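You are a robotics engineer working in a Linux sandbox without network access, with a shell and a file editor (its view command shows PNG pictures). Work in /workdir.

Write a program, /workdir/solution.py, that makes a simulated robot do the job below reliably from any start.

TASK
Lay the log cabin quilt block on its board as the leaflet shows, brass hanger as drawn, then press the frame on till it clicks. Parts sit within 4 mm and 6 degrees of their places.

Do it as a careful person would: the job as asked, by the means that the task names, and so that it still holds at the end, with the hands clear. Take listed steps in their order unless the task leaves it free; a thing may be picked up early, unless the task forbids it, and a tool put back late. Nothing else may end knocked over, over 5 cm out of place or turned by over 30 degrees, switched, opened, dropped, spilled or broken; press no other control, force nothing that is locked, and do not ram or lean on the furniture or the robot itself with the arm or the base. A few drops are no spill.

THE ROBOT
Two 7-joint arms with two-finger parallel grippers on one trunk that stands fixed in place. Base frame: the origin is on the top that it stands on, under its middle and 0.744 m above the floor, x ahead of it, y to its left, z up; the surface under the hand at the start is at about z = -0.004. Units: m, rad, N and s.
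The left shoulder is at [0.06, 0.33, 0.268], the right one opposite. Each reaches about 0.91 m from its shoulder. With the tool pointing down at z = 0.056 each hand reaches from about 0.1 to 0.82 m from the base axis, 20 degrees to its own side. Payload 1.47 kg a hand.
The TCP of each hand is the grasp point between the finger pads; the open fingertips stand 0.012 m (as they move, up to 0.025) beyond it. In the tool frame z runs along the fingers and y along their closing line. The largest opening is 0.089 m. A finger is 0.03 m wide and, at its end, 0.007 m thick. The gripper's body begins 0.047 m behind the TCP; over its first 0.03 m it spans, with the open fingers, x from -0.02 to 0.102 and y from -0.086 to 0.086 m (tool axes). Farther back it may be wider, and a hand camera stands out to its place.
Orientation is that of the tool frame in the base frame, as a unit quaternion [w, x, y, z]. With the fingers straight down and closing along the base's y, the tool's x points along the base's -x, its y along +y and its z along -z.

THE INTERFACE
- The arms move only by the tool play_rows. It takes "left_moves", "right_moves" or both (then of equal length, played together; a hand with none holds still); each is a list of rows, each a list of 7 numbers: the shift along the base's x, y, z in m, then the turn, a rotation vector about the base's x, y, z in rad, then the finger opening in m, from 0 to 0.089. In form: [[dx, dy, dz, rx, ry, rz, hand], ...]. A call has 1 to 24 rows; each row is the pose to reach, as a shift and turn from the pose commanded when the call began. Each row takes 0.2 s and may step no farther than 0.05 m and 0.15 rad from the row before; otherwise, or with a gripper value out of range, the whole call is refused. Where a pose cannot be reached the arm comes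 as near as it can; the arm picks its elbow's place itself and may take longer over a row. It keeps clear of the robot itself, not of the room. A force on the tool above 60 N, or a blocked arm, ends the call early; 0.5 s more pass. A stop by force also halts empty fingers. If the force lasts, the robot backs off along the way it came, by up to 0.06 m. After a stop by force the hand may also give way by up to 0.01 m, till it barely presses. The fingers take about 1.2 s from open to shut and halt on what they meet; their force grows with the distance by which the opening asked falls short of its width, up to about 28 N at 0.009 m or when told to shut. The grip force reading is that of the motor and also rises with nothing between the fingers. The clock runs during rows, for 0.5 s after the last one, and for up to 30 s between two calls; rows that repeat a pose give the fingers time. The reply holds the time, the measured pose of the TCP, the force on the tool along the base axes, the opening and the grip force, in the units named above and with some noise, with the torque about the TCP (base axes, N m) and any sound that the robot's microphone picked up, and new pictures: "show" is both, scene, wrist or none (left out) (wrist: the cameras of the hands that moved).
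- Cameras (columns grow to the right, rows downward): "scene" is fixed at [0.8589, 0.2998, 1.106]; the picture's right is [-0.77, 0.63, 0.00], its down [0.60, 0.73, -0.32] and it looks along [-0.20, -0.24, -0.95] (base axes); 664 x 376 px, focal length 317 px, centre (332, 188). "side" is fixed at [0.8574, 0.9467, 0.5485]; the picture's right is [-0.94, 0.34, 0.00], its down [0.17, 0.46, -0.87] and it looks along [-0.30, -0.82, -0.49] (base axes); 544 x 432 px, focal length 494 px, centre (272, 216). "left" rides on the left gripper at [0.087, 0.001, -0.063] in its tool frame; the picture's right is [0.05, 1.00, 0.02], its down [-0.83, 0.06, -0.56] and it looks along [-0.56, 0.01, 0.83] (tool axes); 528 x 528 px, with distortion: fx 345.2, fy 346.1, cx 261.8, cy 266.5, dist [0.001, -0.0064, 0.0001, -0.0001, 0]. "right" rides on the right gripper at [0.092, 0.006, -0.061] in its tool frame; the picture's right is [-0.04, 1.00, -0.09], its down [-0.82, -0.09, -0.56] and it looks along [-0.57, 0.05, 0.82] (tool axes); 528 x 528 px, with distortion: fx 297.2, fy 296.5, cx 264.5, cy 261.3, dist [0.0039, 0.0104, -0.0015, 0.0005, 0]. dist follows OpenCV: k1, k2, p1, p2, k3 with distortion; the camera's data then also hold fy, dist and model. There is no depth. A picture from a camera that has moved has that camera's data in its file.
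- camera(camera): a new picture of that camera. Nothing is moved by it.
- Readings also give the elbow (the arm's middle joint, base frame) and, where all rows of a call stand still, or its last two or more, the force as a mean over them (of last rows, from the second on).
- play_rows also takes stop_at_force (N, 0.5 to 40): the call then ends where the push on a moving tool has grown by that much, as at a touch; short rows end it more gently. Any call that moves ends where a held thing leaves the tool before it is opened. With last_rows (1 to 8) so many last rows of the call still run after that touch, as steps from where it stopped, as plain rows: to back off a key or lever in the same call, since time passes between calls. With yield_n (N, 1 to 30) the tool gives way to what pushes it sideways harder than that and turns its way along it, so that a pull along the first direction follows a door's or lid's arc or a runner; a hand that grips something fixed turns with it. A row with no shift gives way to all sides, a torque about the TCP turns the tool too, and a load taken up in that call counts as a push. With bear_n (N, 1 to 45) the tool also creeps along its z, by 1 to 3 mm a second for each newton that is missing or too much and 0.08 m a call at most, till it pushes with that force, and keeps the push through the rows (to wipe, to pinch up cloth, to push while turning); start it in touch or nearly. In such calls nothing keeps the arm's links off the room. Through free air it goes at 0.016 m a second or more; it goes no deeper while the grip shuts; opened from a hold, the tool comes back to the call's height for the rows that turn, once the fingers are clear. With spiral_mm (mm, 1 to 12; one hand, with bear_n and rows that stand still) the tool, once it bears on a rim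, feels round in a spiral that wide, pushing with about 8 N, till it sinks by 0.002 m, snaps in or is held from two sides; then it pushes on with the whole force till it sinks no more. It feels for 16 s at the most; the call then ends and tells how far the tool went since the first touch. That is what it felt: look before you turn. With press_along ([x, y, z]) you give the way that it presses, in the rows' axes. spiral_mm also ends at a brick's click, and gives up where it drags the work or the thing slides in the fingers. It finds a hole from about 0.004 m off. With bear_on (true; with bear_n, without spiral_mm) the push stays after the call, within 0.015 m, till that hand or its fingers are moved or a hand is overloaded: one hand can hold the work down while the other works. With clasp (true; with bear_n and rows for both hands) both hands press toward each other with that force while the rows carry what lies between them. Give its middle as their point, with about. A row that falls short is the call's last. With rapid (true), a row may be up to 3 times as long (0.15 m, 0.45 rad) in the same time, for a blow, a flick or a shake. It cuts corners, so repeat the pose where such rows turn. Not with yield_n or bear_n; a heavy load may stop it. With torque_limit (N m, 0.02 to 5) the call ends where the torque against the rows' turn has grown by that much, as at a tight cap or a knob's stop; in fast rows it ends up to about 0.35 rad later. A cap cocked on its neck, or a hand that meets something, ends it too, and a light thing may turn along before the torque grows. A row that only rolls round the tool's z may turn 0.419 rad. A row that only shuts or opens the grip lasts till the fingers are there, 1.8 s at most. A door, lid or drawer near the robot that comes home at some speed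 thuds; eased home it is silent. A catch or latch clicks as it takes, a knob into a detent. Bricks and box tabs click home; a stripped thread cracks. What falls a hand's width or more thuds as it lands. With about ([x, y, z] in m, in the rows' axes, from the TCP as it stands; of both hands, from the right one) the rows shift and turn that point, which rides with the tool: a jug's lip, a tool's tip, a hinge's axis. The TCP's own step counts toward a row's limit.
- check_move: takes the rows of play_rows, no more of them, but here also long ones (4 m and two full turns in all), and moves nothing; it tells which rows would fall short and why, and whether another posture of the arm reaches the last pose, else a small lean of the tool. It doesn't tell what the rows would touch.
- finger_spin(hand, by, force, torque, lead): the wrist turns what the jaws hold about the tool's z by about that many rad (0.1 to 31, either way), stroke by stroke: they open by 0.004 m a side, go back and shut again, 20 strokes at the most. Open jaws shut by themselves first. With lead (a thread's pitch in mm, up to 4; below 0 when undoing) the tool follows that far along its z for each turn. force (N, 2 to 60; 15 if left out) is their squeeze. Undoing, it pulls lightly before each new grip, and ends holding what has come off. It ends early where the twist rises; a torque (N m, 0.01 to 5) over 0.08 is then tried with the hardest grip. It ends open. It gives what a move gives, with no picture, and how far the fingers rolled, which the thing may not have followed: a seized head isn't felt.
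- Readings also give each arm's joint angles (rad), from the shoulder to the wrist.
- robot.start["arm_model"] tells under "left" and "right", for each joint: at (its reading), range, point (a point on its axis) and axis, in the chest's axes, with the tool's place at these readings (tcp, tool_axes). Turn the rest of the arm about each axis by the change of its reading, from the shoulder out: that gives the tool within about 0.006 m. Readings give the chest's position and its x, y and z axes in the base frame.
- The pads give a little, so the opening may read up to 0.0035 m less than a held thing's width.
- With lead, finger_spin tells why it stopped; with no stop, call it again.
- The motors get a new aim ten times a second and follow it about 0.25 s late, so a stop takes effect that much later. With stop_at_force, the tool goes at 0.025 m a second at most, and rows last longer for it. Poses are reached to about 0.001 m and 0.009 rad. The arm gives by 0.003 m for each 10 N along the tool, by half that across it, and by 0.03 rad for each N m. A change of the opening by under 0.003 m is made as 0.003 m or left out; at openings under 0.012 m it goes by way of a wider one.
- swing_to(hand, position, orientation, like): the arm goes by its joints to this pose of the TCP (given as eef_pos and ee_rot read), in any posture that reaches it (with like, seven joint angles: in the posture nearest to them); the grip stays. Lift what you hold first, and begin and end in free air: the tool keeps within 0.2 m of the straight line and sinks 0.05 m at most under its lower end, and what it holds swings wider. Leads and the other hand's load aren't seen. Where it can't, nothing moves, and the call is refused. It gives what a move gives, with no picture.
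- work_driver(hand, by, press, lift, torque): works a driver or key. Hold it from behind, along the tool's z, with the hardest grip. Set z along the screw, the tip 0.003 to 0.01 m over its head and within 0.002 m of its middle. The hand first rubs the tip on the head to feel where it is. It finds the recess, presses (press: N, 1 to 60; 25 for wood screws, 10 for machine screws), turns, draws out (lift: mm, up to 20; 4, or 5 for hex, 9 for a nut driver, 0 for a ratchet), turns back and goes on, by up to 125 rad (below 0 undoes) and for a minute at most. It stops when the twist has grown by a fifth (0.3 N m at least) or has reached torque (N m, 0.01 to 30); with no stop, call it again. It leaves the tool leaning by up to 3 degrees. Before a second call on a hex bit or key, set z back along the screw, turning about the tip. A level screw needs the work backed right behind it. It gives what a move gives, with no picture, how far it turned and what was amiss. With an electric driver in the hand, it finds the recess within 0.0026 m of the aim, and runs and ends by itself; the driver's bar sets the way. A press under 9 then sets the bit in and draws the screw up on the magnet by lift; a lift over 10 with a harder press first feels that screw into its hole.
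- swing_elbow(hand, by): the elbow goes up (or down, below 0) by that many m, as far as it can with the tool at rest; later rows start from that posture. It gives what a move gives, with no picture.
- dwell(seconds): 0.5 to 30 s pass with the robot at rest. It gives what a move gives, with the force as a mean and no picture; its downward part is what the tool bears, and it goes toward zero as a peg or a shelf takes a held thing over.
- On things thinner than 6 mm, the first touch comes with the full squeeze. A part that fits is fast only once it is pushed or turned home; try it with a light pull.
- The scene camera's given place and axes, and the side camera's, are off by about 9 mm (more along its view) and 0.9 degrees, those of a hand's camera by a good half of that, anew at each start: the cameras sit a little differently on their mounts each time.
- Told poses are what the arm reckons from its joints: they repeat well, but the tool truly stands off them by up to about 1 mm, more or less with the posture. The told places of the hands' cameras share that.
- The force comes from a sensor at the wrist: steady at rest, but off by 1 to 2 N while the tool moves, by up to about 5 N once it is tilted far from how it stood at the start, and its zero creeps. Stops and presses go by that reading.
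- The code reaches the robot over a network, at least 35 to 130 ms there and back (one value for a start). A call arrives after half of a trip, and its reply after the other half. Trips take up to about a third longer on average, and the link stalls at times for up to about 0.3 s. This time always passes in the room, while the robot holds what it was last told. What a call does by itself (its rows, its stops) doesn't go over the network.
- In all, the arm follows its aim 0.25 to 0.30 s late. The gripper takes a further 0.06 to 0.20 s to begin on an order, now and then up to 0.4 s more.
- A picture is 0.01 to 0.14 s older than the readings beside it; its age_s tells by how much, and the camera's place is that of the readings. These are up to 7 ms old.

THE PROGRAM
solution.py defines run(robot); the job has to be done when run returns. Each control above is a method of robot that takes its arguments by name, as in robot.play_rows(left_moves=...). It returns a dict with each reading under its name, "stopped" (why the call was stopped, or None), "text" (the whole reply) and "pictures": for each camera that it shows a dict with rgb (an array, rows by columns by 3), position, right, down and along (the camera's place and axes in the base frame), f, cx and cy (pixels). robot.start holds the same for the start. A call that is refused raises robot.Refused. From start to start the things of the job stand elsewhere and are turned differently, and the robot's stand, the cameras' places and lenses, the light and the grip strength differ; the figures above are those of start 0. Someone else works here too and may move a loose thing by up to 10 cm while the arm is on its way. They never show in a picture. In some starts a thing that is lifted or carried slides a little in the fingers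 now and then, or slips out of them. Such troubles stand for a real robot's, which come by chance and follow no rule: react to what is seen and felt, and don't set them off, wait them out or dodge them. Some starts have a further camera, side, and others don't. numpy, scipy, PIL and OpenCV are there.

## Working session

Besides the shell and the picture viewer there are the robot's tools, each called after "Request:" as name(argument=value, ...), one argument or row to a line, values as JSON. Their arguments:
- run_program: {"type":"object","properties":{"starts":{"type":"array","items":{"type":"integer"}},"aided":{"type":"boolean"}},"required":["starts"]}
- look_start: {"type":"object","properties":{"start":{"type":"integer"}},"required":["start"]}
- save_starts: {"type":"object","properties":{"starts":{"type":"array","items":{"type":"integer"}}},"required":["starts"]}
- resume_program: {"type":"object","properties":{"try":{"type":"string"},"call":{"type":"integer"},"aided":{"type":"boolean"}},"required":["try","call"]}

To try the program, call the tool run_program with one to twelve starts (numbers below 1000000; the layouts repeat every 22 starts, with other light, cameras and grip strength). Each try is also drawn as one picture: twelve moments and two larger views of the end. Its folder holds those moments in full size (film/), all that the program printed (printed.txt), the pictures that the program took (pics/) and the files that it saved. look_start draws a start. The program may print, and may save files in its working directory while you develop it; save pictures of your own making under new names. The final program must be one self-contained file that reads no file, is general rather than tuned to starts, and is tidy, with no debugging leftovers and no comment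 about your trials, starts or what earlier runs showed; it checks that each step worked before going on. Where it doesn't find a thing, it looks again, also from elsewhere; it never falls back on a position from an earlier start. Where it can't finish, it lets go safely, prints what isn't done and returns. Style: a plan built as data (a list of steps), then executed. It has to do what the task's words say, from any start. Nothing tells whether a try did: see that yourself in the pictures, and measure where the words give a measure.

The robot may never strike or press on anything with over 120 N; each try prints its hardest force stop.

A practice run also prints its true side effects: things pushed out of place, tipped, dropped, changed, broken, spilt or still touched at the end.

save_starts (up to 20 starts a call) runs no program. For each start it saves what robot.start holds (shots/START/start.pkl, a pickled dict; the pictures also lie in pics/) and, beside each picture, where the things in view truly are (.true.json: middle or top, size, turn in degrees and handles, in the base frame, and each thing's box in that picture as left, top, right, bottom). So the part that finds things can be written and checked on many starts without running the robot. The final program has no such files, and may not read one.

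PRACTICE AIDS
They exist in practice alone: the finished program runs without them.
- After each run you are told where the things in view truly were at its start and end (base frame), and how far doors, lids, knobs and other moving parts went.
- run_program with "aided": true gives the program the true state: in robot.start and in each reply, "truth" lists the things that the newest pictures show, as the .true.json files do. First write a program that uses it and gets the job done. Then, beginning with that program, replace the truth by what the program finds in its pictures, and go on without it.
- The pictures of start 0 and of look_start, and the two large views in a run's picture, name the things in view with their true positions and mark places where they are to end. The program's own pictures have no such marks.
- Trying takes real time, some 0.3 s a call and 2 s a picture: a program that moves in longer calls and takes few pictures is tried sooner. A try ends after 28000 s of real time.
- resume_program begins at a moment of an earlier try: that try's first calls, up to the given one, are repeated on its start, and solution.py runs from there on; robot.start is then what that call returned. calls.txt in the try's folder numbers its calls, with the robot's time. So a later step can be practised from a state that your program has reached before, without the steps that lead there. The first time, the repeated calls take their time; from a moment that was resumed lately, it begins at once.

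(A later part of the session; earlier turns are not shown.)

```bash
cd /workdir && sed -n 1,360p src/e_job.py
```

```text
# ---------------------------------------------------------------- the job

HOVER = 0.008
GRIP_DEPTH = 0.0075
CARRY = 0.045
SQUEEZE = 0.007
# A part goes in this far clear of its neighbours, and is then moved this far past touching them.
STAND_OFF, NUDGE = 0.004, 0.0015
DIP = 0.0035
# Where a piece lands on a neighbour, it is tried again by so much to the side.
FEEL_ROUND = 0.0011 * np.array([0 * X, X + Y, -X - Y, X - Y, Y - X, 2 * X, -2 * X, 2 * Y, -2 * Y])
# An end that rubs on its way down jams, so it first backs off from its wall by one of these gaps.
END_GAPS = np.array([0.0009, 0.0001, 0.0019, 0.0005])
# Rolled by this angle, a strip that lay on its side falls flat.
TIP_OVER = 0.85
# The reach that an arm must have to spare to pick a thing up, and to work it into its seat.
TO_PICK, TO_SEAT = 0.02, 0.033
TRIES = 12

Grip = namedtuple("Grip", "point width")


def name(thing):
    return thing if isinstance(thing, str) else f"{thing.colour} {thing.length} x {thing.width} piece"


def require(condition, complaint):
    if not condition:
        raise Trouble(complaint)


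def grip_on(body):
    """Where a body is gripped from above, across its y: a piece at its middle, the frame at a bar's."""
    if body.thing == "frame":
        return Grip(body.world([0, BAR, FRAME_TOP]), (PLATE - WINDOW) * body.scale)
    return Grip(body.world(Z * THICK / 2), 2 * half_size(body.thing)[1] * body.scale)


def quarter_turns(body):
    return [replace(body, axes=body.axes @ turned(Z * k * np.pi / 2)) for k in range(4)]


def facing(body, yaw):
    """The body turned by quarters to come nearest to a yaw."""
    return min(quarter_turns(body), key=lambda turn: abs(wrap(turn.yaw - yaw)))


def tilted(body, pivot, turn, shift):
    """The pose of a body turned about a point and then shifted."""
    spin = turned(turn)
    return Pose(pivot + spin @ (body.position - pivot) + shift, spin @ body.axes)


def shows_fabric(view, body):
    print("     fabric", tint_misfit(body.thing, top_tints(view, body).mean(0)).round(1))  # DEV
    return tint_misfit(body.thing, top_tints(view, body).mean(0)) < 6


def plainness(view, body, share):
    """How plainly a view shows a body, of whose outline this share lies on edges."""
    return share + (0.1 if body.thing == "frame" else 2 * clearness(view, body))


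class Bench:
    """Finds the things on the table and keeps track of them."""

    def __init__(self, robot):
        self.robot = robot
        self.arms = [Arm(robot, side) for side in ("left", "right")]
        self.failures = 0
        self.surveys = 0
        self.overview = {}
        self.board = None
        self.board_lost = False
        self.work_area = None
        self.loose = {}
        self.laid = []

    @property
    def scale(self):
        return self.board.scale

    @property
    def table(self):
        return self.board.position[2]

    def tray_top(self, position):
        """The place at the height of a piece's top in a tray."""
        return at_height(position, self.table + TRAY_FLOOR + THICK * self.scale)

    def seat(self, thing):
        """Where a thing belongs; a piece lies snug against its outer neighbour."""
        if thing == "frame":
            return replace(self.board, thing=thing, position=self.board.world(Z * FLOOR))
        pitch, out = CELL - PLAY, np.array(thing.out)
        middle = [thing.x * pitch, thing.y * pitch, FLOOR + THICK / 2] + out * (POCKET - 4 * pitch)
        return Body(thing, self.board.world(middle), self.board.axes @ turned(Z * out[0] * np.pi / 2), self.scale)

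    def block_boxes(self, margin, but=None):
        return [box for piece in self.laid if piece != but for box in self.seat(piece).boxes(margin)]

    def use(self, arm):
        """Work with this arm from now on, with the other one out of its way."""
        for other in self.arms:
            if other is not arm:
                other.park()
        self.arm = arm
        return arm

    def arm_for(self, place, seat=None):
        """The arm that best reaches a place, if possible one that can also work at a seat."""
        def merit(arm):
            if seat is not None and self.can_seat(arm, seat) and arm.spare_reach(place) > TO_PICK:
                return 1 + min(arm.spare_reach(place) - TO_PICK, arm.spare_reach(seat) - TO_SEAT)
            return arm.spare_reach(place)

        return max(self.arms, key=merit)

    def can_seat(self, arm, seat):
        return arm.spare_reach(seat) > TO_SEAT or arm is self.arm_for(seat)

    def look_around(self, place):
        return self.arm.look_at(place, self.arm.bearing(place), 0.32, slant=0.55)

    def survey(self):
        """Picture the whole table with both hand cameras, from other places each time."""
        bearings = np.array([0.6, -0.1, -0.8]) + 0.3 * np.sin(2 * self.surveys)
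        self.surveys += 1
        self.overview = {arm: self.use(arm).sweep(bearings) for arm in self.arms}

    # ---- the board

    def find_board(self):
        self.survey()
        score, board = max((spot_square(view, "board", at_height(view.eye, 0.0), 0.35)
                            for views in self.overview.values() for view in views), key=lambda found: found[0])
        print("board", score, board.position)  # DEV
        require(score > 0.3, "no board is in sight")
        self.measure_board(self.arm_for(board.position), board.position, feel=True)

    def match_cameras(self):
        if self.failures:
            self.refind_board()
        self.measure_board(next(arm for arm in self.arms if not arm.mount.any()), self.board.position, feel=False)

    def measure_board(self, arm, centre, feel):
        """Find the board's place and size, and the error of the camera's mount, from views all round."""
        self.use(arm)
        views, boards, height = [], [], centre[2]
        for twist, above, aside in [(1.5, 0.30, 0), (2.3, 0.22, 0.03), (0.5, 0.17, -0.03),
                                    (-0.7, 0.28, 0.06), (-1.5, 0.19, 0), (-2.3, 0.28, -0.06)]:
            yaw = arm.bearing(centre) + twist
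            if min(other.radius(centre + 0.13 * turned(Z * yaw)[:, 0]) for other in self.arms) < 0.2:
                continue
            view = arm.look_at(centre, yaw, above, aside=aside)
            board = search(view, spot_square(view, "board", centre, 0.12)[1], 0.012, 0.05, 0.1, 5)
            board, share = refine(view, search(view, board, 0.003, 0.01, 0.02, 3), ANYHOW)
            print("cal", board.position, round(board.scale, 3), round(share, 2))  # DEV
            if share > 0.5:
                views.append(view)
                boards.append(board)
                centre = at_height(board.position, height)
        require(len(views) >= 3, "the board's edges don't show")
        if feel:
            floor = arm.feel_top(centre + Z * FLOOR, arm.bearing(centre), 0.025)
            require(floor is not None, "the board wasn't felt")
            height = floor - FLOOR * boards[0].scale
        mount, board, error = calibrate(views, boards, height)
        print("mount", mount, board.position, board.scale, error)  # DEV
        require(error < 0.6, "the pictures of the board disagree")
        board = turned_to_hanger(views, board)
        require(board, "the hanger doesn't show")
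        arm.mount, self.board = mount, board
        for view in self.overview[arm]:
            view.remount(mount)

    def follow_board(self, view, guesses=(), screens=()):
        """Bring the board's place up to date."""
        known, fits = self.board, []
        for self.board in [*guesses, known]:
            fits.append(refine(view, self.board, LEVEL, (6, 3, 2), [*screens, *self.block_boxes(0.002)]))
        board, share = max(fits, key=lambda fit: fit[1])
        print("   board", [round(f[1], 2) for f in fits], known.local(board.position)[:2] * 1e3, round(wrap(board.yaw - known.yaw), 4))  # DEV
        self.board_lost = share < 0.4
        require(not self.board_lost, "the board isn't where it was")
        self.board = board

    def look_at_board(self):
        view = self.arm.look_at(self.board.position, self.arm.easy_yaw(self.board.position, self.arm.yaw), 0.2)
        self.follow_board(view, [search(view, self.board, 0.008, 0.04, screens=self.block_boxes(0.002))])
        return view

    def refind_board(self):
        """Find the board after it has been moved: by its first piece if that is laid."""
        self.use(self.arm_for(self.board.position))
        view = self.look_around(self.board.position)
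        if self.laid:
            seat = self.seat(self.laid[0])
            found = Overhead(view, grip_on(seat).point, 0.2).spot(seat.thing, self.scale)
            guesses = [self.board.relative_to(seat).carried_by(facing(body, seat.yaw)) for _, body in found]
        else:
            guesses = [facing(spot_square(view, "board", self.board.position, 0.13, self.scale)[1], self.board.yaw)]
        guesses = [replace(guess, position=at_height(guess.position, self.table)) for guess in guesses]
        self.follow_board(view, [search(view, guess, 0.006, 0.04) for guess in guesses])
        if not self.laid:
            self.board = turned_to_hanger([view], self.board) or self.board

    # ---- the loose parts

    def overheads(self):
        return [Overhead(view, self.tray_top(arm.polar(0.5, arm.bearing(view.eye), 0.0)), 0.36)
                for arm, views in self.overview.items() for view in views]

    def is_known(self, body):
        """Whether a sighting is only the board, or a laid piece of the same fabric."""
        if body.thing == "frame":
            return "frame" not in self.loose and norm(body.position - self.board.position) < 0.1
        alike = [self.seat(piece) for piece in self.laid if piece.colour == body.thing.colour]
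        return any((abs(seat.local(body.position)[:2]) < [0.025, 0.008]).all() for seat in alike)

    def sightings(self, overheads, thing):
        """Where the pictures show a loose thing, the clearest first, as (clearness, body)."""
        found = []
        for overhead in overheads:
            found += [(score, body) for score, body in overhead.spot(thing, self.scale)
                      if score > 0.2 and not self.is_known(body)]
            if any(score > 0.9 for score, _ in found):
                break
        return sorted(found, key=lambda sighting: -sighting[0])

    def find_parts(self):
        if self.failures:
            self.survey()
        overheads = self.overheads()
        for thing in [*PIECES, "frame"]:
            for score, body in self.sightings(overheads, thing)[:1]:
                print(name(thing), round(score, 2), body.position)  # DEV
                self.loose[thing] = body
        require(self.loose, "no parts are in sight")
        corners = self.board.world(list(product((PLATE, -PLATE), (PLATE, -PLATE), [0])))
        self.work_area = Delaunay(np.r_[corners, [body.position for body in self.loose.values()]][:, :2])

    def guesses(self, thing):
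        """Places to look for a thing: where it was, what shows round there, and what a new survey shows."""
        if thing in self.loose:
            yield self.loose[thing]
            place = self.tray_top(self.loose[thing].position)
            yield from (body for _, body in self.sightings([Overhead(self.look_around(place), place, 0.22)], thing)[:2])
        self.survey()
        yield from (body for _, body in self.sightings(self.overheads(), thing)[:3])

    def close_look(self, guess):
        """Look along a thing with the arm that is to take it. Returns the view, the clearness and the body."""
        arm, place = self.use(self.arm_for(guess.position, self.seat(guess.thing).position)), self.tray_top(guess.position)
        yaw = arm.easy_yaw(place, guess.yaw + 0.5 * np.sin(2 * self.failures))
        view = arm.look_at(place, yaw, 0.25 if guess.thing == "frame" else 0.2, slant=0.5)
        found = self.sightings((Overhead(view, place + Z * up, 0.13) for up in (0, 0.012, 0.024)), guess.thing)
        for score, body in found[:1]: print("   close", arm.side, round(score, 2), body.position, (body.position - guess.position) * 1e3)  # DEV
        return view, *(found[0] if found else (0.0, guess))

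    def locate(self, thing):
        """Find a loose thing from close by and by touch."""
        for guess in self.guesses(thing):
            view, score, body = self.close_look(guess)
            if norm((body.position - guess.position)[:2]) > 0.03:
                view, score, body = self.close_look(body)
            if score > 0.6 - 0.05 * self.failures:
                return self.felt(view, body)
            # Part way in its seat, a piece doesn't stand out from a neighbour of the same fabric.
            if thing != "frame" and norm(guess.position - self.seat(thing).position) < 0.02 and shows_fabric(view, guess):
                return self.felt(view, guess)
        raise Trouble(f"the {name(thing)} wasn't found")

    def felt(self, view, body):
        """The body, moved along the view's line of sight to the height at which its top is felt."""
        body = self.turned_for_grip(body)
        point, sight = grip_on(body).point, view.eye - body.position
        top = self.arm.feel_top(at_height(point, self.table + 0.04), self.arm.easy_yaw(point, body.yaw), 0.03)
        require(top is not None, "nothing was felt there")
        print("   top", round((top - point[2]) * 1e3, 2), round((top - self.table - THICK * self.scale) * 1e3, 2))  # DEV
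        return replace(body, position=body.position + sight * (top - point[2]) / sight[2])

    def turned_for_grip(self, body):
        """Of the turns that leave a body looking the same, the one whose grip suits the arm best."""
        arm, seat = self.arm, self.seat(body.thing)
        if body.thing == "frame":
            return max(quarter_turns(body), key=lambda frame: min(
                arm.spare_reach(grip_on(place).point) for place in (frame, facing(seat, frame.yaw))))
        return replace(body, axes=turned(Z * arm.easy_yaw(body.position, body.yaw, np.pi / body.thing.width)))

    def free_spot(self, body):
        """A bare place for a thing beside the board, in reach of this arm and of the one that is to lay it."""
        seat, half, step = self.seat(body.thing).position, body.shape.point.max(0) * self.scale, 0.002
        arms = self.arm, self.arm if self.can_seat(self.arm, seat) else self.arm_for(seat)
        centre = self.board.position + (0.16 + 1.4 * half[1]) * np.sign(self.arm.shoulder[1]) * Y
        view = self.look_around(centre)
        taken = [box for other in (self.board, body, *self.loose.values()) for box in other.boxes(0.002)]
        footprint = np.ones(np.ceil(2 * (half[1::-1] + [0.013, 0.01]) / step).astype(int))
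        to_spare = TO_PICK + 0.01 + norm((grip_on(body).point - body.position)[:2])
        best = (1.0, None)
        for yaw in np.arange(0, np.pi, np.pi / 12):
            grid = plan_grid(centre, 0.25, step, yaw)
            plan = tint(cv2.GaussianBlur(view.sample(view.project(grid)), (0, 0), 1.5))
            busy = np.where(view.sees(grid, taken), norm(np.dstack(np.gradient(plan, axis=(0, 1)))), 1.0)
            cost = cv2.dilate(busy, footprint, borderValue=1.0) + 0.1 * norm(grid - centre)
            spare = np.min([arm.spare_reach(grid) for arm in arms], 0)
            cost[(spare < to_spare) | (self.work_area.find_simplex(grid[..., :2]) < 0)] = 1.0
            if cost.min() < best[0]:
                best = cost.min(), Pose(grid.reshape(-1, 3)[cost.argmin()], turned(Z * yaw))
        print("   spot", round(best[0], 3), best[1] and (best[1].position, round(heading(best[1].axes[:, 0]), 2)))  # DEV
        require(best[1], "there is no bare place to set it down")
        return best[1]


class Job(Bench):
    """Handles the parts."""

    def __init__(self, robot):
        super().__init__(robot)
        self.home = None
        self.as_gripped = None
        self.going_in = None

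    # ---- picking up and putting down

    def lies_flat(self, body):
        underside = body.position[2] - (0 if body.thing == "frame" else THICK * self.scale / 2)
        return underside < self.table + TRAY_FLOOR + 0.002

    def fetch(self, thing):
        """Get a thing squarely into a hand that reaches its seat, setting it down on the way if need be."""
        for _ in range(4):
            body = self.loose[thing] = self.locate(thing)
            ready = self.lies_flat(body) and (thing == "frame" or self.can_seat(self.arm, self.seat(thing).position))
            self.home = body if ready else self.free_spot(body)
            self.pick_up(body)
            if ready and not self.held_on_side():
                return
            self.put_down()
        raise Trouble("it doesn't come to lie where it can be taken")

    def pick_up(self, body):
        arm, grip, flat = self.arm, grip_on(body), self.lies_flat(body)
        opening, yaw = grip.width + (0.006 if flat else 0.014), arm.easy_yaw(grip.point, body.yaw)
        arm.hover(grip.point + Z * HOVER, yaw, opening)
        view = arm.look()
        before = body  # DEV
        fits = [refine(view, guess, LEVEL) for guess in (body, search(view, body, 0.008, 0.02 if flat else 0.1))]
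        body, share = max(fits, key=lambda fit: plainness(view, *fit))
        print("   hover", round(share, 2), round(plainness(view, body, share), 2), before.local(body.position) * 1e3, round(wrap(body.yaw - before.yaw), 4))  # DEV
        lenient = body.thing != "frame" and (not flat or self.failures > 2)
        require(plainness(view, body, share) > 0.4 or lenient and shows_fabric(view, body),
                "it isn't under the fingers")
        grip = grip_on(body)
        arm.move(arm.tips_at(grip.point + Z * HOVER, yaw + wrap(body.yaw - yaw, np.pi), opening), rest=1)
        arm.lower(HOVER + GRIP_DEPTH + (0 if flat else 0.004))
        if arm.tip_corners()[:, 2].mean() > grip.point[2] - 0.005:
```

```bash
cd /workdir && sed -n 361,680p src/e_job.py; cat src/dev.py src/x_drop.py
```

```text
            self.make_room(body)
            raise Trouble("the fingers had no room beside it")
        arm.set_fingers(grip.width - SQUEEZE)
        print("   gap", arm.gap, round(grip.width, 4), round((grip.point[2] - arm.tip_corners()[:, 2].mean()) * 1e3, 1))  # DEV
        if not -(0.002 if body.thing == "frame" else 0.005) < arm.gap - grip.width < (0.002 if flat else 0.005):
            arm.set_fingers(opening)
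            raise Trouble("the fingers didn't close on its width")
        # The pads turn the thing square to themselves and centre it.
        across = arm.pose.axes[:, 1] * np.sign(arm.pose.axes[:, 1] @ body.axes[:, 1])
        squared = tilted(body, grip.point, np.cross(body.axes[:, 1], across),
                         across * (across @ (arm.pose.position - grip.point)))
        view = arm.look()
        before = replace(body, **squared._asdict())  # DEV
        body, share = refine(view, replace(body, **squared._asdict()), IN_GRIP)
        print("   held", round(share, 2), before.local(body.position) * 1e3, rotvec(before.axes.T @ body.axes), body.relative_to(arm.pose).position * 1e3)  # DEV
        arm.held, self.as_gripped = body.relative_to(arm.pose), (view, body)
        arm.shift(Z * CARRY, pace=0.015)

    def check_grip(self, view):
        before, body = self.as_gripped
        require(slip(before, view, body) < 2.5, "it slid in the fingers")

    def held_on_side(self):
        return self.arm.gap < grip_on(self.arm.held).width - 0.002

    def let_go(self):
        """Note that the held thing now lies loose under the hand."""
        body, self.arm.held = self.arm.load, None
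        self.loose[body.thing] = replace(body, axes=turned(Z * body.yaw))

    def release(self):
        arm = self.arm
        self.let_go()
        arm.set_fingers(arm.gap + 0.005)
        arm.shift(-0.025 * arm.aim.axes[:, 2], pace=0.01)

    def carry_home(self):
        arm, body, home, self.home = self.arm, self.arm.load, self.home, None
        yaw = heading(home.axes[:, 0])
        yaw = body.yaw + wrap(yaw - body.yaw, np.pi / 2) if body.thing == "frame" else arm.easy_yaw(home.position, yaw)
        above = Pose(at_height(home.position, max(body.position[2], self.table + FLOOR + CARRY)), turned(Z * yaw))
        arm.shift(Z * (above.position[2] - body.position[2]), pace=0.015)
        arm.move(arm.holding_at(above), pace=0.03, rest=1)
        if self.held_on_side():
            rolled = [arm.holding_at(tilted(above, above.position, roll * above.axes[:, 0], 0))
                      for roll in (TIP_OVER, -TIP_OVER)]
            inward, outward = sorted(rolled, key=arm.stretch)
            print("   tip", arm.stretch(inward), arm.stretch(outward))  # DEV
            arm.move(outward if arm.stretch(outward) < 0.97 else inward, rest=1)

    def put_down(self):
        """Set the held thing down flat at its home; if the way there has failed once, right where it is."""
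        arm = self.arm
        if self.home:
            self.carry_home()
        arm.lower(arm.load.position[2] - self.table + 0.003)
        print("   put", arm.load.position - Z * self.table)  # DEV
        if self.held_on_side():
            arm.shift(Z * 0.003)
        self.release()

    def make_room(self, body):
        """Slide a thing sideways, away from what lies in the fingers' way."""
        arm, grip, side = self.arm, grip_on(body), body.axes[:, 1]
        yaw = arm.easy_yaw(grip.point, body.yaw)
        blocked = arm.feel_top(grip.point + side * (grip.width / 2 + PAD_THICK + 0.002), yaw, HOVER) is not None
        print("   room", blocked)  # DEV
        require(arm.feel_top(grip.point, yaw, HOVER) is not None, "nothing was felt there")
        away = side * (-0.011 if blocked else 0.011)
        arm.drag(*([away] if self.failures < 2 else [2 * away, -away]))

    def recover(self):
        """Get the hands off the work, and put back what is held."""
        arm = self.arm
        if arm.held and arm.gap < grip_on(arm.load).width - 0.005:
            self.let_go()
        for hand in self.arms:
            if hand.pose.position[2] < HIGH - 0.05:
                hand.back_off()
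        if arm.held:
            self.put_down()

    def start_over(self):
        self.recover()
        if self.board_lost:
            self.refind_board()

    # ---- the block

    def draw_board_near(self):
        """If a seat lies at the very end of both arms' reach, draw the board a little nearer by its rim."""
        seats = [self.seat(piece).position for piece in PIECES]
        if all(self.arm_for(seat).spare_reach(seat) > TO_SEAT for seat in seats):
            return
        arm, side = self.use(self.arm_for(self.board.position)), facing(self.board, np.pi / 2)
        inside = side.world([0, POCKET - PAD_THICK - 0.006, FLOOR + 0.003 + HOVER])
        if not self.failures and arm.feel_top(inside, arm.easy_yaw(inside, side.yaw), HOVER) is None:
            arm.push(0.032 * side.axes[:, 1])
            arm.push(-STAND_OFF * side.axes[:, 1])
        self.refind_board()

    def lay(self, piece):
        print("LAY", name(piece))  # DEV
        if self.going_in != piece:
            self.fetch(piece)
            if not self.insert(piece):
                self.put_down()
                self.tighten_block()
                raise Trouble("it didn't go in")
            self.going_in = piece
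        laid = self.settle(piece) and (self.looks_laid(self.look_at_board(), piece)
                                       or self.settle(piece) and shows_fabric(self.look_at_board(), self.seat(piece)))
        self.going_in = None
        require(laid, "it doesn't lie in its place")
        self.laid.append(piece)
        del self.loose[piece]

    def insert(self, piece):
        """Put the held piece in: one end first, against the wall there, then down and outward. Returns if it went."""
        arm, half = self.arm, half_size(piece) * self.scale
        yaw = arm.easy_yaw(self.seat(piece).position, self.seat(piece).yaw, np.pi / piece.width)
        wall = (THICK if self.laid else RIM_TOP - FLOOR) * self.scale
        slack = (POCKET - (8 - piece.length) * (CELL - PLAY) / 2) * self.scale - half[0]
        dipped, slope = wall - DIP, min(DIP / half[0], 0.09)
        outward = self.board.axes @ piece.out
        forward, aside = np.cross(Z, outward), np.zeros(3)

        def over_seat(height, ahead, out=-STAND_OFF, tilt=0.0):
            seat = facing(self.seat(piece), yaw)
            return arm.holding_at(tilted(seat, seat.position + forward * half[0] - Z * half[2], -tilt * outward,
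                                         height * Z + ahead * forward + out * outward + aside))

        inward = -min(norm(self.board.local(self.seat(piece).position)[:2]), arm.spare_reach(self.seat(piece).position) / 2)
        for height, out in (CARRY - FLOOR, inward), (wall + 0.012, -STAND_OFF):
            arm.move(over_seat(height, slack - STAND_OFF, out, slope), pace=0.03, rest=1)
            view = arm.look()
            self.check_grip(view)
            self.follow_board(view, screens=arm.load.boxes(0.002))
        for aside in FEEL_ROUND @ self.board.axes.T:
            arm.move(over_seat(wall + 0.004, slack - STAND_OFF, tilt=slope))
            if not arm.lower(0.004 + DIP):
                break
            print("   stuck", aside * 1e3)  # DEV
            arm.push(Z * 0.003)
        else:
            return False
        arm.push((STAND_OFF + NUDGE) * forward)
        touching = (arm.pose.position - over_seat(dipped, 0.0, tilt=slope).position) @ forward
        print("   pushed", arm.read("ft_force"), round((touching - slack) * 1e3, 2))  # DEV
        # Beside another piece, the outer finger lands on that before the held one reaches the floor.
        deep = DIP if piece in PIECES[:4] else tip_length(arm.gap) + half[2] - arm.held.position[2] + 0.0015
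        for ahead in touching - END_GAPS:
            arm.move(over_seat(dipped, ahead, tilt=slope), pace=0.002)
            arm.move(over_seat(dipped, ahead), over_seat(-0.003, ahead), pace=0.0015, stop_at_force=TOUCH)
            height = arm.load.position[2] - self.seat(piece).position[2]
            print("   down", round(height * 1e3, 2), arm.read("ft_force"), arm.read("torque"), round((arm.aim.position - arm.pose.position) @ forward * 1e3, 2))  # DEV
            if height < deep:
                break
        if height > (RIM_TOP - FLOOR if piece in PIECES[:3] else THICK) * self.scale - 0.002:
            return False
        arm.push(Z * 0.001)
        arm.push((STAND_OFF + NUDGE) * outward)
        self.release()
        return True

    def settle(self, piece):
        """Feel whether a piece lies flat in its seat; if so, slide it snug against its outer neighbour."""
        seat, outward = self.seat(piece), self.board.axes @ piece.out
        point = grip_on(seat).point - 0.002 * outward
        top = self.arm.feel_top(point, self.arm.easy_yaw(point, seat.yaw, np.pi / piece.width), THICK)
        print("   felt", top and round((top - point[2]) * 1e3, 2))  # DEV
        flat = top is not None and abs(top - point[2]) < 0.002
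        if flat:
            self.arm.drag(STAND_OFF * outward)
        return flat

    def looks_laid(self, view, piece):
        """Whether the view shows a piece well within 4 mm and 6 degrees of its seat."""
        seat = self.seat(piece)
        body, share = refine(view, seat, LEVEL, screens=self.block_boxes(-0.001, piece) + self.board.boxes(-0.001))
        print("   laid", round(share, 2), seat.local(body.position)[:2] * 1e3, round(wrap(body.yaw - seat.yaw), 4))  # DEV
        return (share > 0.2 and (abs(seat.local(body.position)[:2]) < [0.003, 0.002]).all()
                and abs(wrap(body.yaw - seat.yaw)) < np.radians(4) and shows_fabric(view, body))

    def tighten_block(self):
        self.use(self.arm_for(self.board.position))
        for piece in self.laid[-4:]:
            self.look_at_board()
            self.settle(piece)

    def check_block(self):
        """Look the whole block over, and lay again what has been taken from it."""
        self.refind_board()
        view = self.look_at_board()
        self.laid = [piece for piece in self.laid if self.looks_laid(view, piece) or self.settle(piece)]
        for piece in PIECES:
            if piece not in self.laid:
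                self.lay(piece)

    # ---- the frame

    def set_frame(self):
        """Hook a far corner of the frame over the board's rim, draw it in, and let the frame down level."""
        print("LAY frame")  # DEV
        self.fetch("frame")
        arm, yaw = self.arm, self.arm.load.yaw
        rim, dip, slope = (RIM_TOP - FLOOR) * self.scale, 0.005, 0.04

        def over_seat(height, out, tilt=0.0):
            seat = facing(self.seat("frame"), yaw)
            corner = seat.axes @ (X - Y)
            return arm.holding_at(tilted(seat, seat.world(RIM_OUT * (X - Y)), tilt * np.cross(Z, corner),
                                         height * Z + out * corner))

        arm.move(over_seat(CARRY, 0.0), pace=0.02, rest=1)
        view = arm.look()
        frame, share = refine(view, arm.load, IN_GRIP, (5, 2))
        print("   carried", round(share, 2), arm.load.local(frame.position) * 1e3, rotvec(arm.load.axes.T @ frame.axes))  # DEV
        require(share > 0.5, "it slid in the fingers")
        arm.held = frame.relative_to(arm.pose)
        self.board_lost = sum(shows_fabric(view, self.seat(piece)) for piece in PIECES[-5:]) < 3
        require(not self.board_lost, "the board isn't where it was")
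        for hand in self.arms:
            hand.clicked = False
        arm.move(over_seat(rim + 0.012, STAND_OFF, slope), pace=0.01)
        require(not arm.lower(0.012 + dip), "its corner didn't go over the rim")
        arm.move(over_seat(rim - dip, -0.0018, slope), pace=0.001, stop_at_force=FIRM)
        print("   drawn", arm.read("ft_force"))  # DEV
        arm.move(over_seat(rim - dip, -0.0018), over_seat(0.0, -0.0018), pace=0.001, stop_at_force=TOUCH)
        print("   down", self.seat("frame").local(arm.load.position) * 1e3, arm.load.axes[2])  # DEV
        self.release()
        for side in quarter_turns(self.see_frame()):
            point = grip_on(side).point
            top = arm.feel_top(point, arm.easy_yaw(point, side.yaw), 0.02)
            print("   bar", top and round((top - point[2]) * 1e3, 2))  # DEV
            require(top is not None and abs(top - point[2]) < 0.004, "it doesn't sit round the rim")

    def see_frame(self):
        """The frame on the board, at the height of its seat."""
        seat = self.seat("frame")
        view = self.arm.look_at(seat.position, self.arm.bearing(seat.position), 0.27, slant=0.5)
        guesses = seat, spot_square(view, "frame", seat.position, 0.12, self.scale)[1]
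        frame, share = max((refine(view, search(view, guess, 0.008, 0.04), LEVEL) for guess in guesses),
                           key=lambda fit: fit[1])
        print("   frame", round(share, 2), seat.local(frame.position) * 1e3)  # DEV
        require(share > 0.3, "the frame doesn't show on the board")
        return frame

    def press_frame(self):
        """Press on two opposite sides at once, harder and harder till it clicks."""
        frame = self.see_frame()
        spots = [frame.world([x * BAR, y * BAR, FRAME_TOP]) for x, y in product((-1, 0, 1), repeat=2) if x or y]

        def merit(pair):
            spare = min(arm.spare_reach(spot) for arm, spot in zip(self.arms, pair))
            return min(spare, TO_SEAT) + 0.02 * unit(pair[0] - pair[1])[1]

        pair = sorted(zip(spots, spots[::-1]), key=merit, reverse=True)[self.failures % 2]
        for arm, spot, splay in zip(self.arms, pair, (0.2, -0.2)):
            arm.hover(spot + Z * 0.012, heading(pair[0] - pair[1]) - np.pi / 2 + splay, 0.0)
        require(all(arm.lower(0.016) for arm in self.arms), "the frame wasn't felt")
        still = [[0.0] * 7] * 8
        for force in (5, 10, 16, 24, 34, 44):
            reply = self.robot.play_rows(left_moves=still, right_moves=still, bear_n=force)
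            for arm in self.arms:
                arm.note(reply)
            print("   press", force, [(arm.read("ft_force"), (arm.tip_corners().mean(0) - spot) * 1e3) for arm, spot in zip(self.arms, pair)], reply.get("heard"))  # DEV
            if reply["stopped"] or any(arm.clicked for arm in self.arms):
                break
        self.recover()
        require(any(arm.clicked for arm in self.arms), "no click was heard")

    def withdraw(self):
        self.recover()
        for arm in self.arms:
            arm.park()


# ---------------------------------------------------------------- the plan

Step = namedtuple("Step", "what action arguments", defaults=[()])
WITHDRAW = Step("take the hands clear", Job.withdraw)
PLAN = [
    Step("find the board and its hanger", Job.find_board),
    Step("match the other hand's camera to the board", Job.match_cameras),
    Step("find the parts", Job.find_parts),
    Step("bring the board within reach", Job.draw_board_near),
    *(Step(f"lay the {name(piece)}", Job.lay, (piece,)) for piece in PIECES),
    Step("check the block", Job.check_block),
    Step("set the frame on", Job.set_frame),
    Step("press the frame till it clicks", Job.press_frame),
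    WITHDRAW,
]


def carry_out(job, step):
    """Try a step until it has worked. Returns whether it did."""
    for failures in range(TRIES):
        job.failures = failures
        try:
            if failures:
                job.start_over()
            step.action(job, *step.arguments)
            checkpoint(job)  # DEV
            return True
        except (Trouble, job.robot.Refused) as trouble:
            print(f"Couldn't {step.what} yet: {trouble}")
    return False


def run(robot):
    job = Job(robot)
    for done, step in enumerate(PLAN):
        if skip(job, done): continue  # DEV
        if not carry_out(job, step):
            carry_out(job, WITHDRAW)
            print("Not done: " + "; ".join(left.what for left in PLAN[done:]))
            return
    print("The block is laid and the frame has clicked on.")

# ---- dev harness
import pickle as _pk, time as _time, builtins as _bi
class _Rec:
    def __init__(s, robot):
        s._r=robot; s.start=robot.start; s.Refused=robot.Refused; s.log=[]; s.t=0; s.truth=robot.start.get('truth')
        s._add('start',{},robot.start)
    def _add(s,name,kw,r):
        q=dict(r)
        if q.get('pictures'):
            q['pictures']={c:{**p,'rgb':cv2.imencode('.png',p['rgb'],[cv2.IMWRITE_PNG_COMPRESSION,1])[1]} for c,p in q['pictures'].items()}
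            s.truth=r.get('truth')
            for p in r['pictures'].values(): p['call']=len(s.log)
        s.t=r.get('time',s.t); s.log.append((name,kw,q))
    def __getattr__(s,name):
        f=getattr(s._r,name)
        def call(**kw):
            try: r=f(**kw)
            except s.Refused as e:
                s.log.append((name,kw,{'refused':str(e)})); raise
            s._add(name,kw,r); return r
        return call
_f=lambda b:(tuple(b.thing) if not isinstance(b.thing,str) else b.thing,b.position,b.axes,b.scale)
_g=lambda t:Body(t[0] if isinstance(t[0],str) else Piece(*t[0]),*t[1:])
_step=[0,0]
def checkpoint(job):
    _pk.dump(dict(board=_f(job.board),loose=[_f(b) for b in job.loose.values()],laid=len(job.laid),arms=[(a.mount,a.parked,a.opening,tuple(a.aim)) for a in job.arms],t=job.robot.t,step=_step[0],arm=job.arms.index(job.arm),area=job.work_area and job.work_area.points,pose=job.arm.pose.position),open(f'ck{len(job.robot.log)-1}.pkl','wb'))
def restore(job,d):
    job.board=_g(d['board']); job.loose={b.thing:b for b in map(_g,d['loose'])}; job.laid=PIECES[:d['laid']]; job.arm=job.arms[d['arm']]
    if d['area'] is not None: job.work_area=Delaunay(d['area'])
    for a,x in zip(job.arms,d['arms']): a.mount,a.parked,a.opening=x[:3]; a.aim=Pose(*x[3])
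    _step[1]=d['step']+1
def resume(job):
    import glob
    C=[(f,_pk.load(open(f,'rb'))) for f in glob.glob('/workdir/runs/*/ck*.pkl')]
    f,d=min([c for c in C if 'step' in c[1]],key=lambda c:abs(c[1]['t']-job.robot.t)*1e-4+sum(norm(x[3][0]-a.pose.position) for a,x in zip(job.arms,c[1]['arms'])))
    print('resume',f); restore(job,d)
    for a in job.arms: print('MOUNT',a.side,a.mount)
def skip(job,k):
    if k==0 and job.robot.t>5: resume(job)
    _step[0]=k; return k<_step[1]
_run=run
def run(robot):
    global print, refine
    rec=_Rec(robot); t0=_time.time()
    np.set_printoptions(precision=4,suppress=True,linewidth=200)
    print=lambda *a: _bi.print(f'[{len(rec.log)-1} {rec.t:.0f}s]',*a,file=open('dbg.txt','a'))
    fits=[]; _refine=refine
    def refine(view,body,*a,**k):
        b,q=_refine(view,body,*a,**k); fits.append((view.picture.get('call'),b.thing if isinstance(b.thing,str) else tuple(b.thing),b.position,b.axes,b.scale,q,body.position,body.axes)); return b,q
    try: _run(rec)
    except Trouble as e: print('TROUBLE',e)
    finally:
        _pk.dump(fits,open('fits.pkl','wb')); _pk.dump(rec.log,open('log.pkl','wb')); _bi.print('MB',__import__('resource').getrusage(0).ru_maxrss//1024,'real',round(_time.time()-t0),open('dbg.txt').read().count('Couldn'),open('dbg.txt').read().split('\n')[-2][:70])

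_move=Arm.move; _dropped=set(); _rng=np.random.default_rng()
def _dmove(self,*goals,**o):
    if self.held and o.get('pace') in (0.03,0.02) and self.held.thing not in _dropped:
        _dropped.add(self.held.thing)
        if _rng.random()<.7 or self.held.thing=='frame':
            P=self.path(self.aim,goals[0],o['pace']); P=P+P[-1:]*2; k=min(int(_rng.integers(2,len(P)+1)),22); P=P[:k]
            rows=[np.r_[p.position-self.aim.position,rotvec(p.axes@self.aim.axes.T),self.opening+.012*(i>=k-3)].tolist() for i,p in enumerate(P)]
            self.note(self.robot.play_rows(**{f"{self.side}_moves":rows})); self.aim=P[-1]; _move(self,self.aim,rest=2)
            self.look(); t=min([t for t in self.robot.truth if t['name'] in('quilt strip','hearth square','block frame')],key=lambda t:norm(t['centre']-self.load.position))
            raise Trouble(f"INJECTED {t['centre']} tilt {t['tilt']}")
    return _move(self,*goals,**o)
Arm.move=_dmove
```

```bash
cd /workdir && cat d.sh tro.sh t_pic.py fits.py calls.py; sh d.sh 025_start4 790 1120 150
```

```text
awk -v a=$2 -v b=$3 '{n=substr($1,2)+0; if(n>=a&&n<=b)print}' runs/$1/dbg.txt | cut -c1-${4:-150}
for r in runs/$1_*; do echo == $r; grep -E "Couldn" $r/dbg.txt | sed -e "s/Couldn't //; s/ piece yet//; s/lay the //; s/; the commanded.*//" | cut -c1-200; done | uniq -c -f2 | cut -c6-150
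from util import *
import sys
ims=[]
for a in sys.argv[1:]:
    if 'start' in a: run=a; L=loadlog(run); continue
    im=list(L[int(a)][2]['pictures'].values())[0]['rgb'].copy(); cv2.putText(im,f'{run} {a}',(2,520),0,.5,(255,255,255),1); ims.append(im)
save('b.png',grid(ims,min(3,len(ims))))
"usage: fits.py run[:mountrun] i j k ... [run2 ...]  -> v/b.png"
from util import *
import sys
exec(code()); ims=[]
for a in sys.argv[1:]:
    if 'start' in a:
        run=a.split(':')[0]; L=loadlog(run); M=mounts(a.split(':')[-1]); F=pickle.load(open(f'runs/{run}/fits.pkl','rb')); continue
    i=int(a); v=view_of(L,i,M)
    B=[Body(f[1] if isinstance(f[1],str) else Piece(*f[1]),*f[2:5]) for f in F if f[0]==i]
    im=draw(v,B,outline); cv2.putText(im,f'{run} {i}',(2,520),0,.5,(255,255,255),1); ims.append(im)
save('b.png',grid(ims,min(3,len(ims))))
from util import *
import sys
from scipy.spatial.transform import Rotation as Ro
np.set_printoptions(precision=2,suppress=True,linewidth=200)
L=pickle.load(open(f'/workdir/runs/{sys.argv[1]}/log.pkl','rb')); prev=None
for i,(n,kw,r) in enumerate(L):
    if int(sys.argv[2])<=i<=int(sys.argv[3]):
        if n=='play_rows':
            s='left' if 'left_moves' in kw else 'right'; rows=np.array(kw[s+'_moves']); R=lambda q:Ro.from_quat(np.roll(q[s+'_ee_rot'],-1))
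            print(i,r['time'],len(rows),rows[-1]*1e3,'->',(np.array(r[s+'_eef_pos'])-prev[s+'_eef_pos'])*1e3,(R(r)*R(prev).inv()).as_rotvec()*1e3,r[s+'_ft_force'],(r['stopped'] or '')[:30])
            if len(sys.argv)>4: print('     ',r['text'].split('time:')[0][:300], r[s+'_joint angles'])
        else: print(i,n)
    if 'left_eef_pos' in r: prev=r
[792 1265s]    close right 1.0 [ 0.5198 -0.213   0.0053] [-0.7352  2.6743  2.8017]
[796 1275s]    top 2.27 3.36
[799 1278s]    hover 0.67 2.01 [-0.6392  0.0285  0.    ] 0.0047
[802 1282s]    gap 0.0192 0.019 8.0
[803 1282s]    held 0.67 [ 0.3035 -0.3126  0.0927] [-0.      0.0024  0.0016] [ 0.344   0.3037 24.6128]
[807 1289s] Couldn't lay the cream 3 x 1 piece yet: INJECTED [0.537, -0.124, 0.006] tilt 90
[808 1291s] LAY cream 3 x 1 piece
[810 1292s]    close right 0.52 [ 0.5366 -0.1258  0.0038] [ -8.7443 -54.9584 -48.2427]
[812 1298s]    close right 0.47 [ 0.5368 -0.124   0.0065] [0.1846 1.8074 2.7198]
[843 1355s]    close right 0.24 [ 0.5378 -0.1226  0.0071] [ 1.1378 -0.2775  0.654 ]
[845 1359s] Couldn't lay the cream 3 x 1 piece yet: the cream 3 x 1 piece wasn't found
[846 1364s] LAY cream 3 x 1 piece
[848 1365s]    close right 0.39 [ 0.5378 -0.1231  0.0072] [ -7.5771 -52.2097 -44.863 ]
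[850 1370s]    close right 0.55 [ 0.537  -0.1248  0.0076] [-0.7854 -1.7539  0.4617]
[854 1381s]    top -0.18 3.23
[857 1383s]    hover 0.56 0.61 [0.4997 0.7425 0.    ] 0.0129
[860 1388s]    gap 0.0155 0.019 7.4
[861 1388s]    held 0.27 [0.0305 0.0861 0.3872] [-0.      0.0116  0.0011] [ 0.0849 -0.0836 24.8614]
[864 1391s]    tip 0.48818503177730804 1.0290239823124974
[866 1397s]    put [ 0.5371 -0.1243  0.0125]
[872 1404s]    close right 0.72 [ 0.5421 -0.1158  0.0079] [ 4.9872  8.5878 -4.1256]
[876 1414s]    top -0.46 3.2
[879 1417s]    hover 0.67 0.99 [0.1769 0.4854 0.    ] 0.0264
[886 1426s]    room True
[895 1441s] Couldn't lay the cream 3 x 1 piece yet: the fingers had no room beside it
[896 1442s] LAY cream 3 x 1 piece
[898 1444s]    close right 0.55 [ 0.5355 -0.1242  0.007 ] [-6.4415 -8.5793 -0.3986]
[902 1455s]    top 0.35 3.15
[905 1457s]    hover 0.56 0.37 [0.1293 2.1086 0.    ] -0.0402
[905 1457s]      fabric 4.1
[908 1462s]    gap 0.0155 0.019 7.5
[909 1462s]    held 0.51 [ 0.0315 -0.0418  0.4235] [0.     0.011  0.0005] [-0.6518  0.0406 24.7016]
[912 1465s]    tip 0.49255220035003966 1.022455822533645
[914 1471s]    put [ 0.5365 -0.1244  0.0125]
[956 1551s] Couldn't lay the cream 3 x 1 piece yet: the cream 3 x 1 piece wasn't found
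[957 1556s] LAY cream 3 x 1 piece
[963 1566s]    close right 0.22 [ 0.442  -0.1818  0.0058] [-99.2312 -68.0321  -0.6511]
[965 1572s]    close right 0.74 [ 0.5419 -0.1146  0.0063] [99.9411 67.23    0.4917]
[969 1583s]    top 1.15 3.2
[972 1586s]    hover 0.5 0.32 [ 0.1492 -0.1608  0.    ] -0.0052
[972 1586s]      fabric 4.0
[975 1590s]    gap 0.0155 0.019 7.0
[976 1590s]    held 0.76 [ 0.1043 -0.1642  0.0243] [-0.      0.0145  0.0004] [ 0.1712  0.1595 25.5466]
[979 1593s]    tip 0.4977810093866938 1.0441198690220455
[981 1599s]    put [ 0.541  -0.1154  0.0117]
[1016 1658s]    close right 0.22 [ 0.4458 -0.1788  0.0092] [-98.6327 -68.8488   3.5951]
[1018 1663s]    close right 0.91 [ 0.5452 -0.1081  0.0024] [99.3671 70.6499 -6.7905]
[1022 1673s]    top 5.07 3.26
[1025 1676s]    hover 0.85 0.9 [-0.452   2.2775  0.    ] 0.0226
[1032 1684s]    room True
[1041 1699s] Couldn't lay the cream 3 x 1 piece yet: the fingers had no room beside it
[1042 1701s] LAY cream 3 x 1 piece
[1044 1703s]    close right 0.29 [ 0.539  -0.1209  0.0087] [-4.7263 -8.9539  1.2209]
[1079 1770s]    close right 0.55 [ 0.5375 -0.1225  0.0081] [1.3511 2.4849 4.7515]
[1083 1781s]    top -0.83 3.06
[1086 1783s]    hover 0.61 0.74 [0.1072 0.6408 0.    ] 0.0109
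[1089 1787s]    gap 0.0155 0.019 7.4
[1090 1787s]    held 0.51 [ 0.5568 -0.0733  0.3103] [-0.      0.0139  0.0004] [ 0.6623  0.0712 24.9013]
[1093 1791s]    tip 0.4771422518483441 1.0548908904961354
[1095 1796s]    put [ 0.537  -0.1223  0.0119]
[1115 1838s]    close right 0.28 [ 0.5417 -0.1157  0.0084] [-0.4966 -1.403   1.5241]
```

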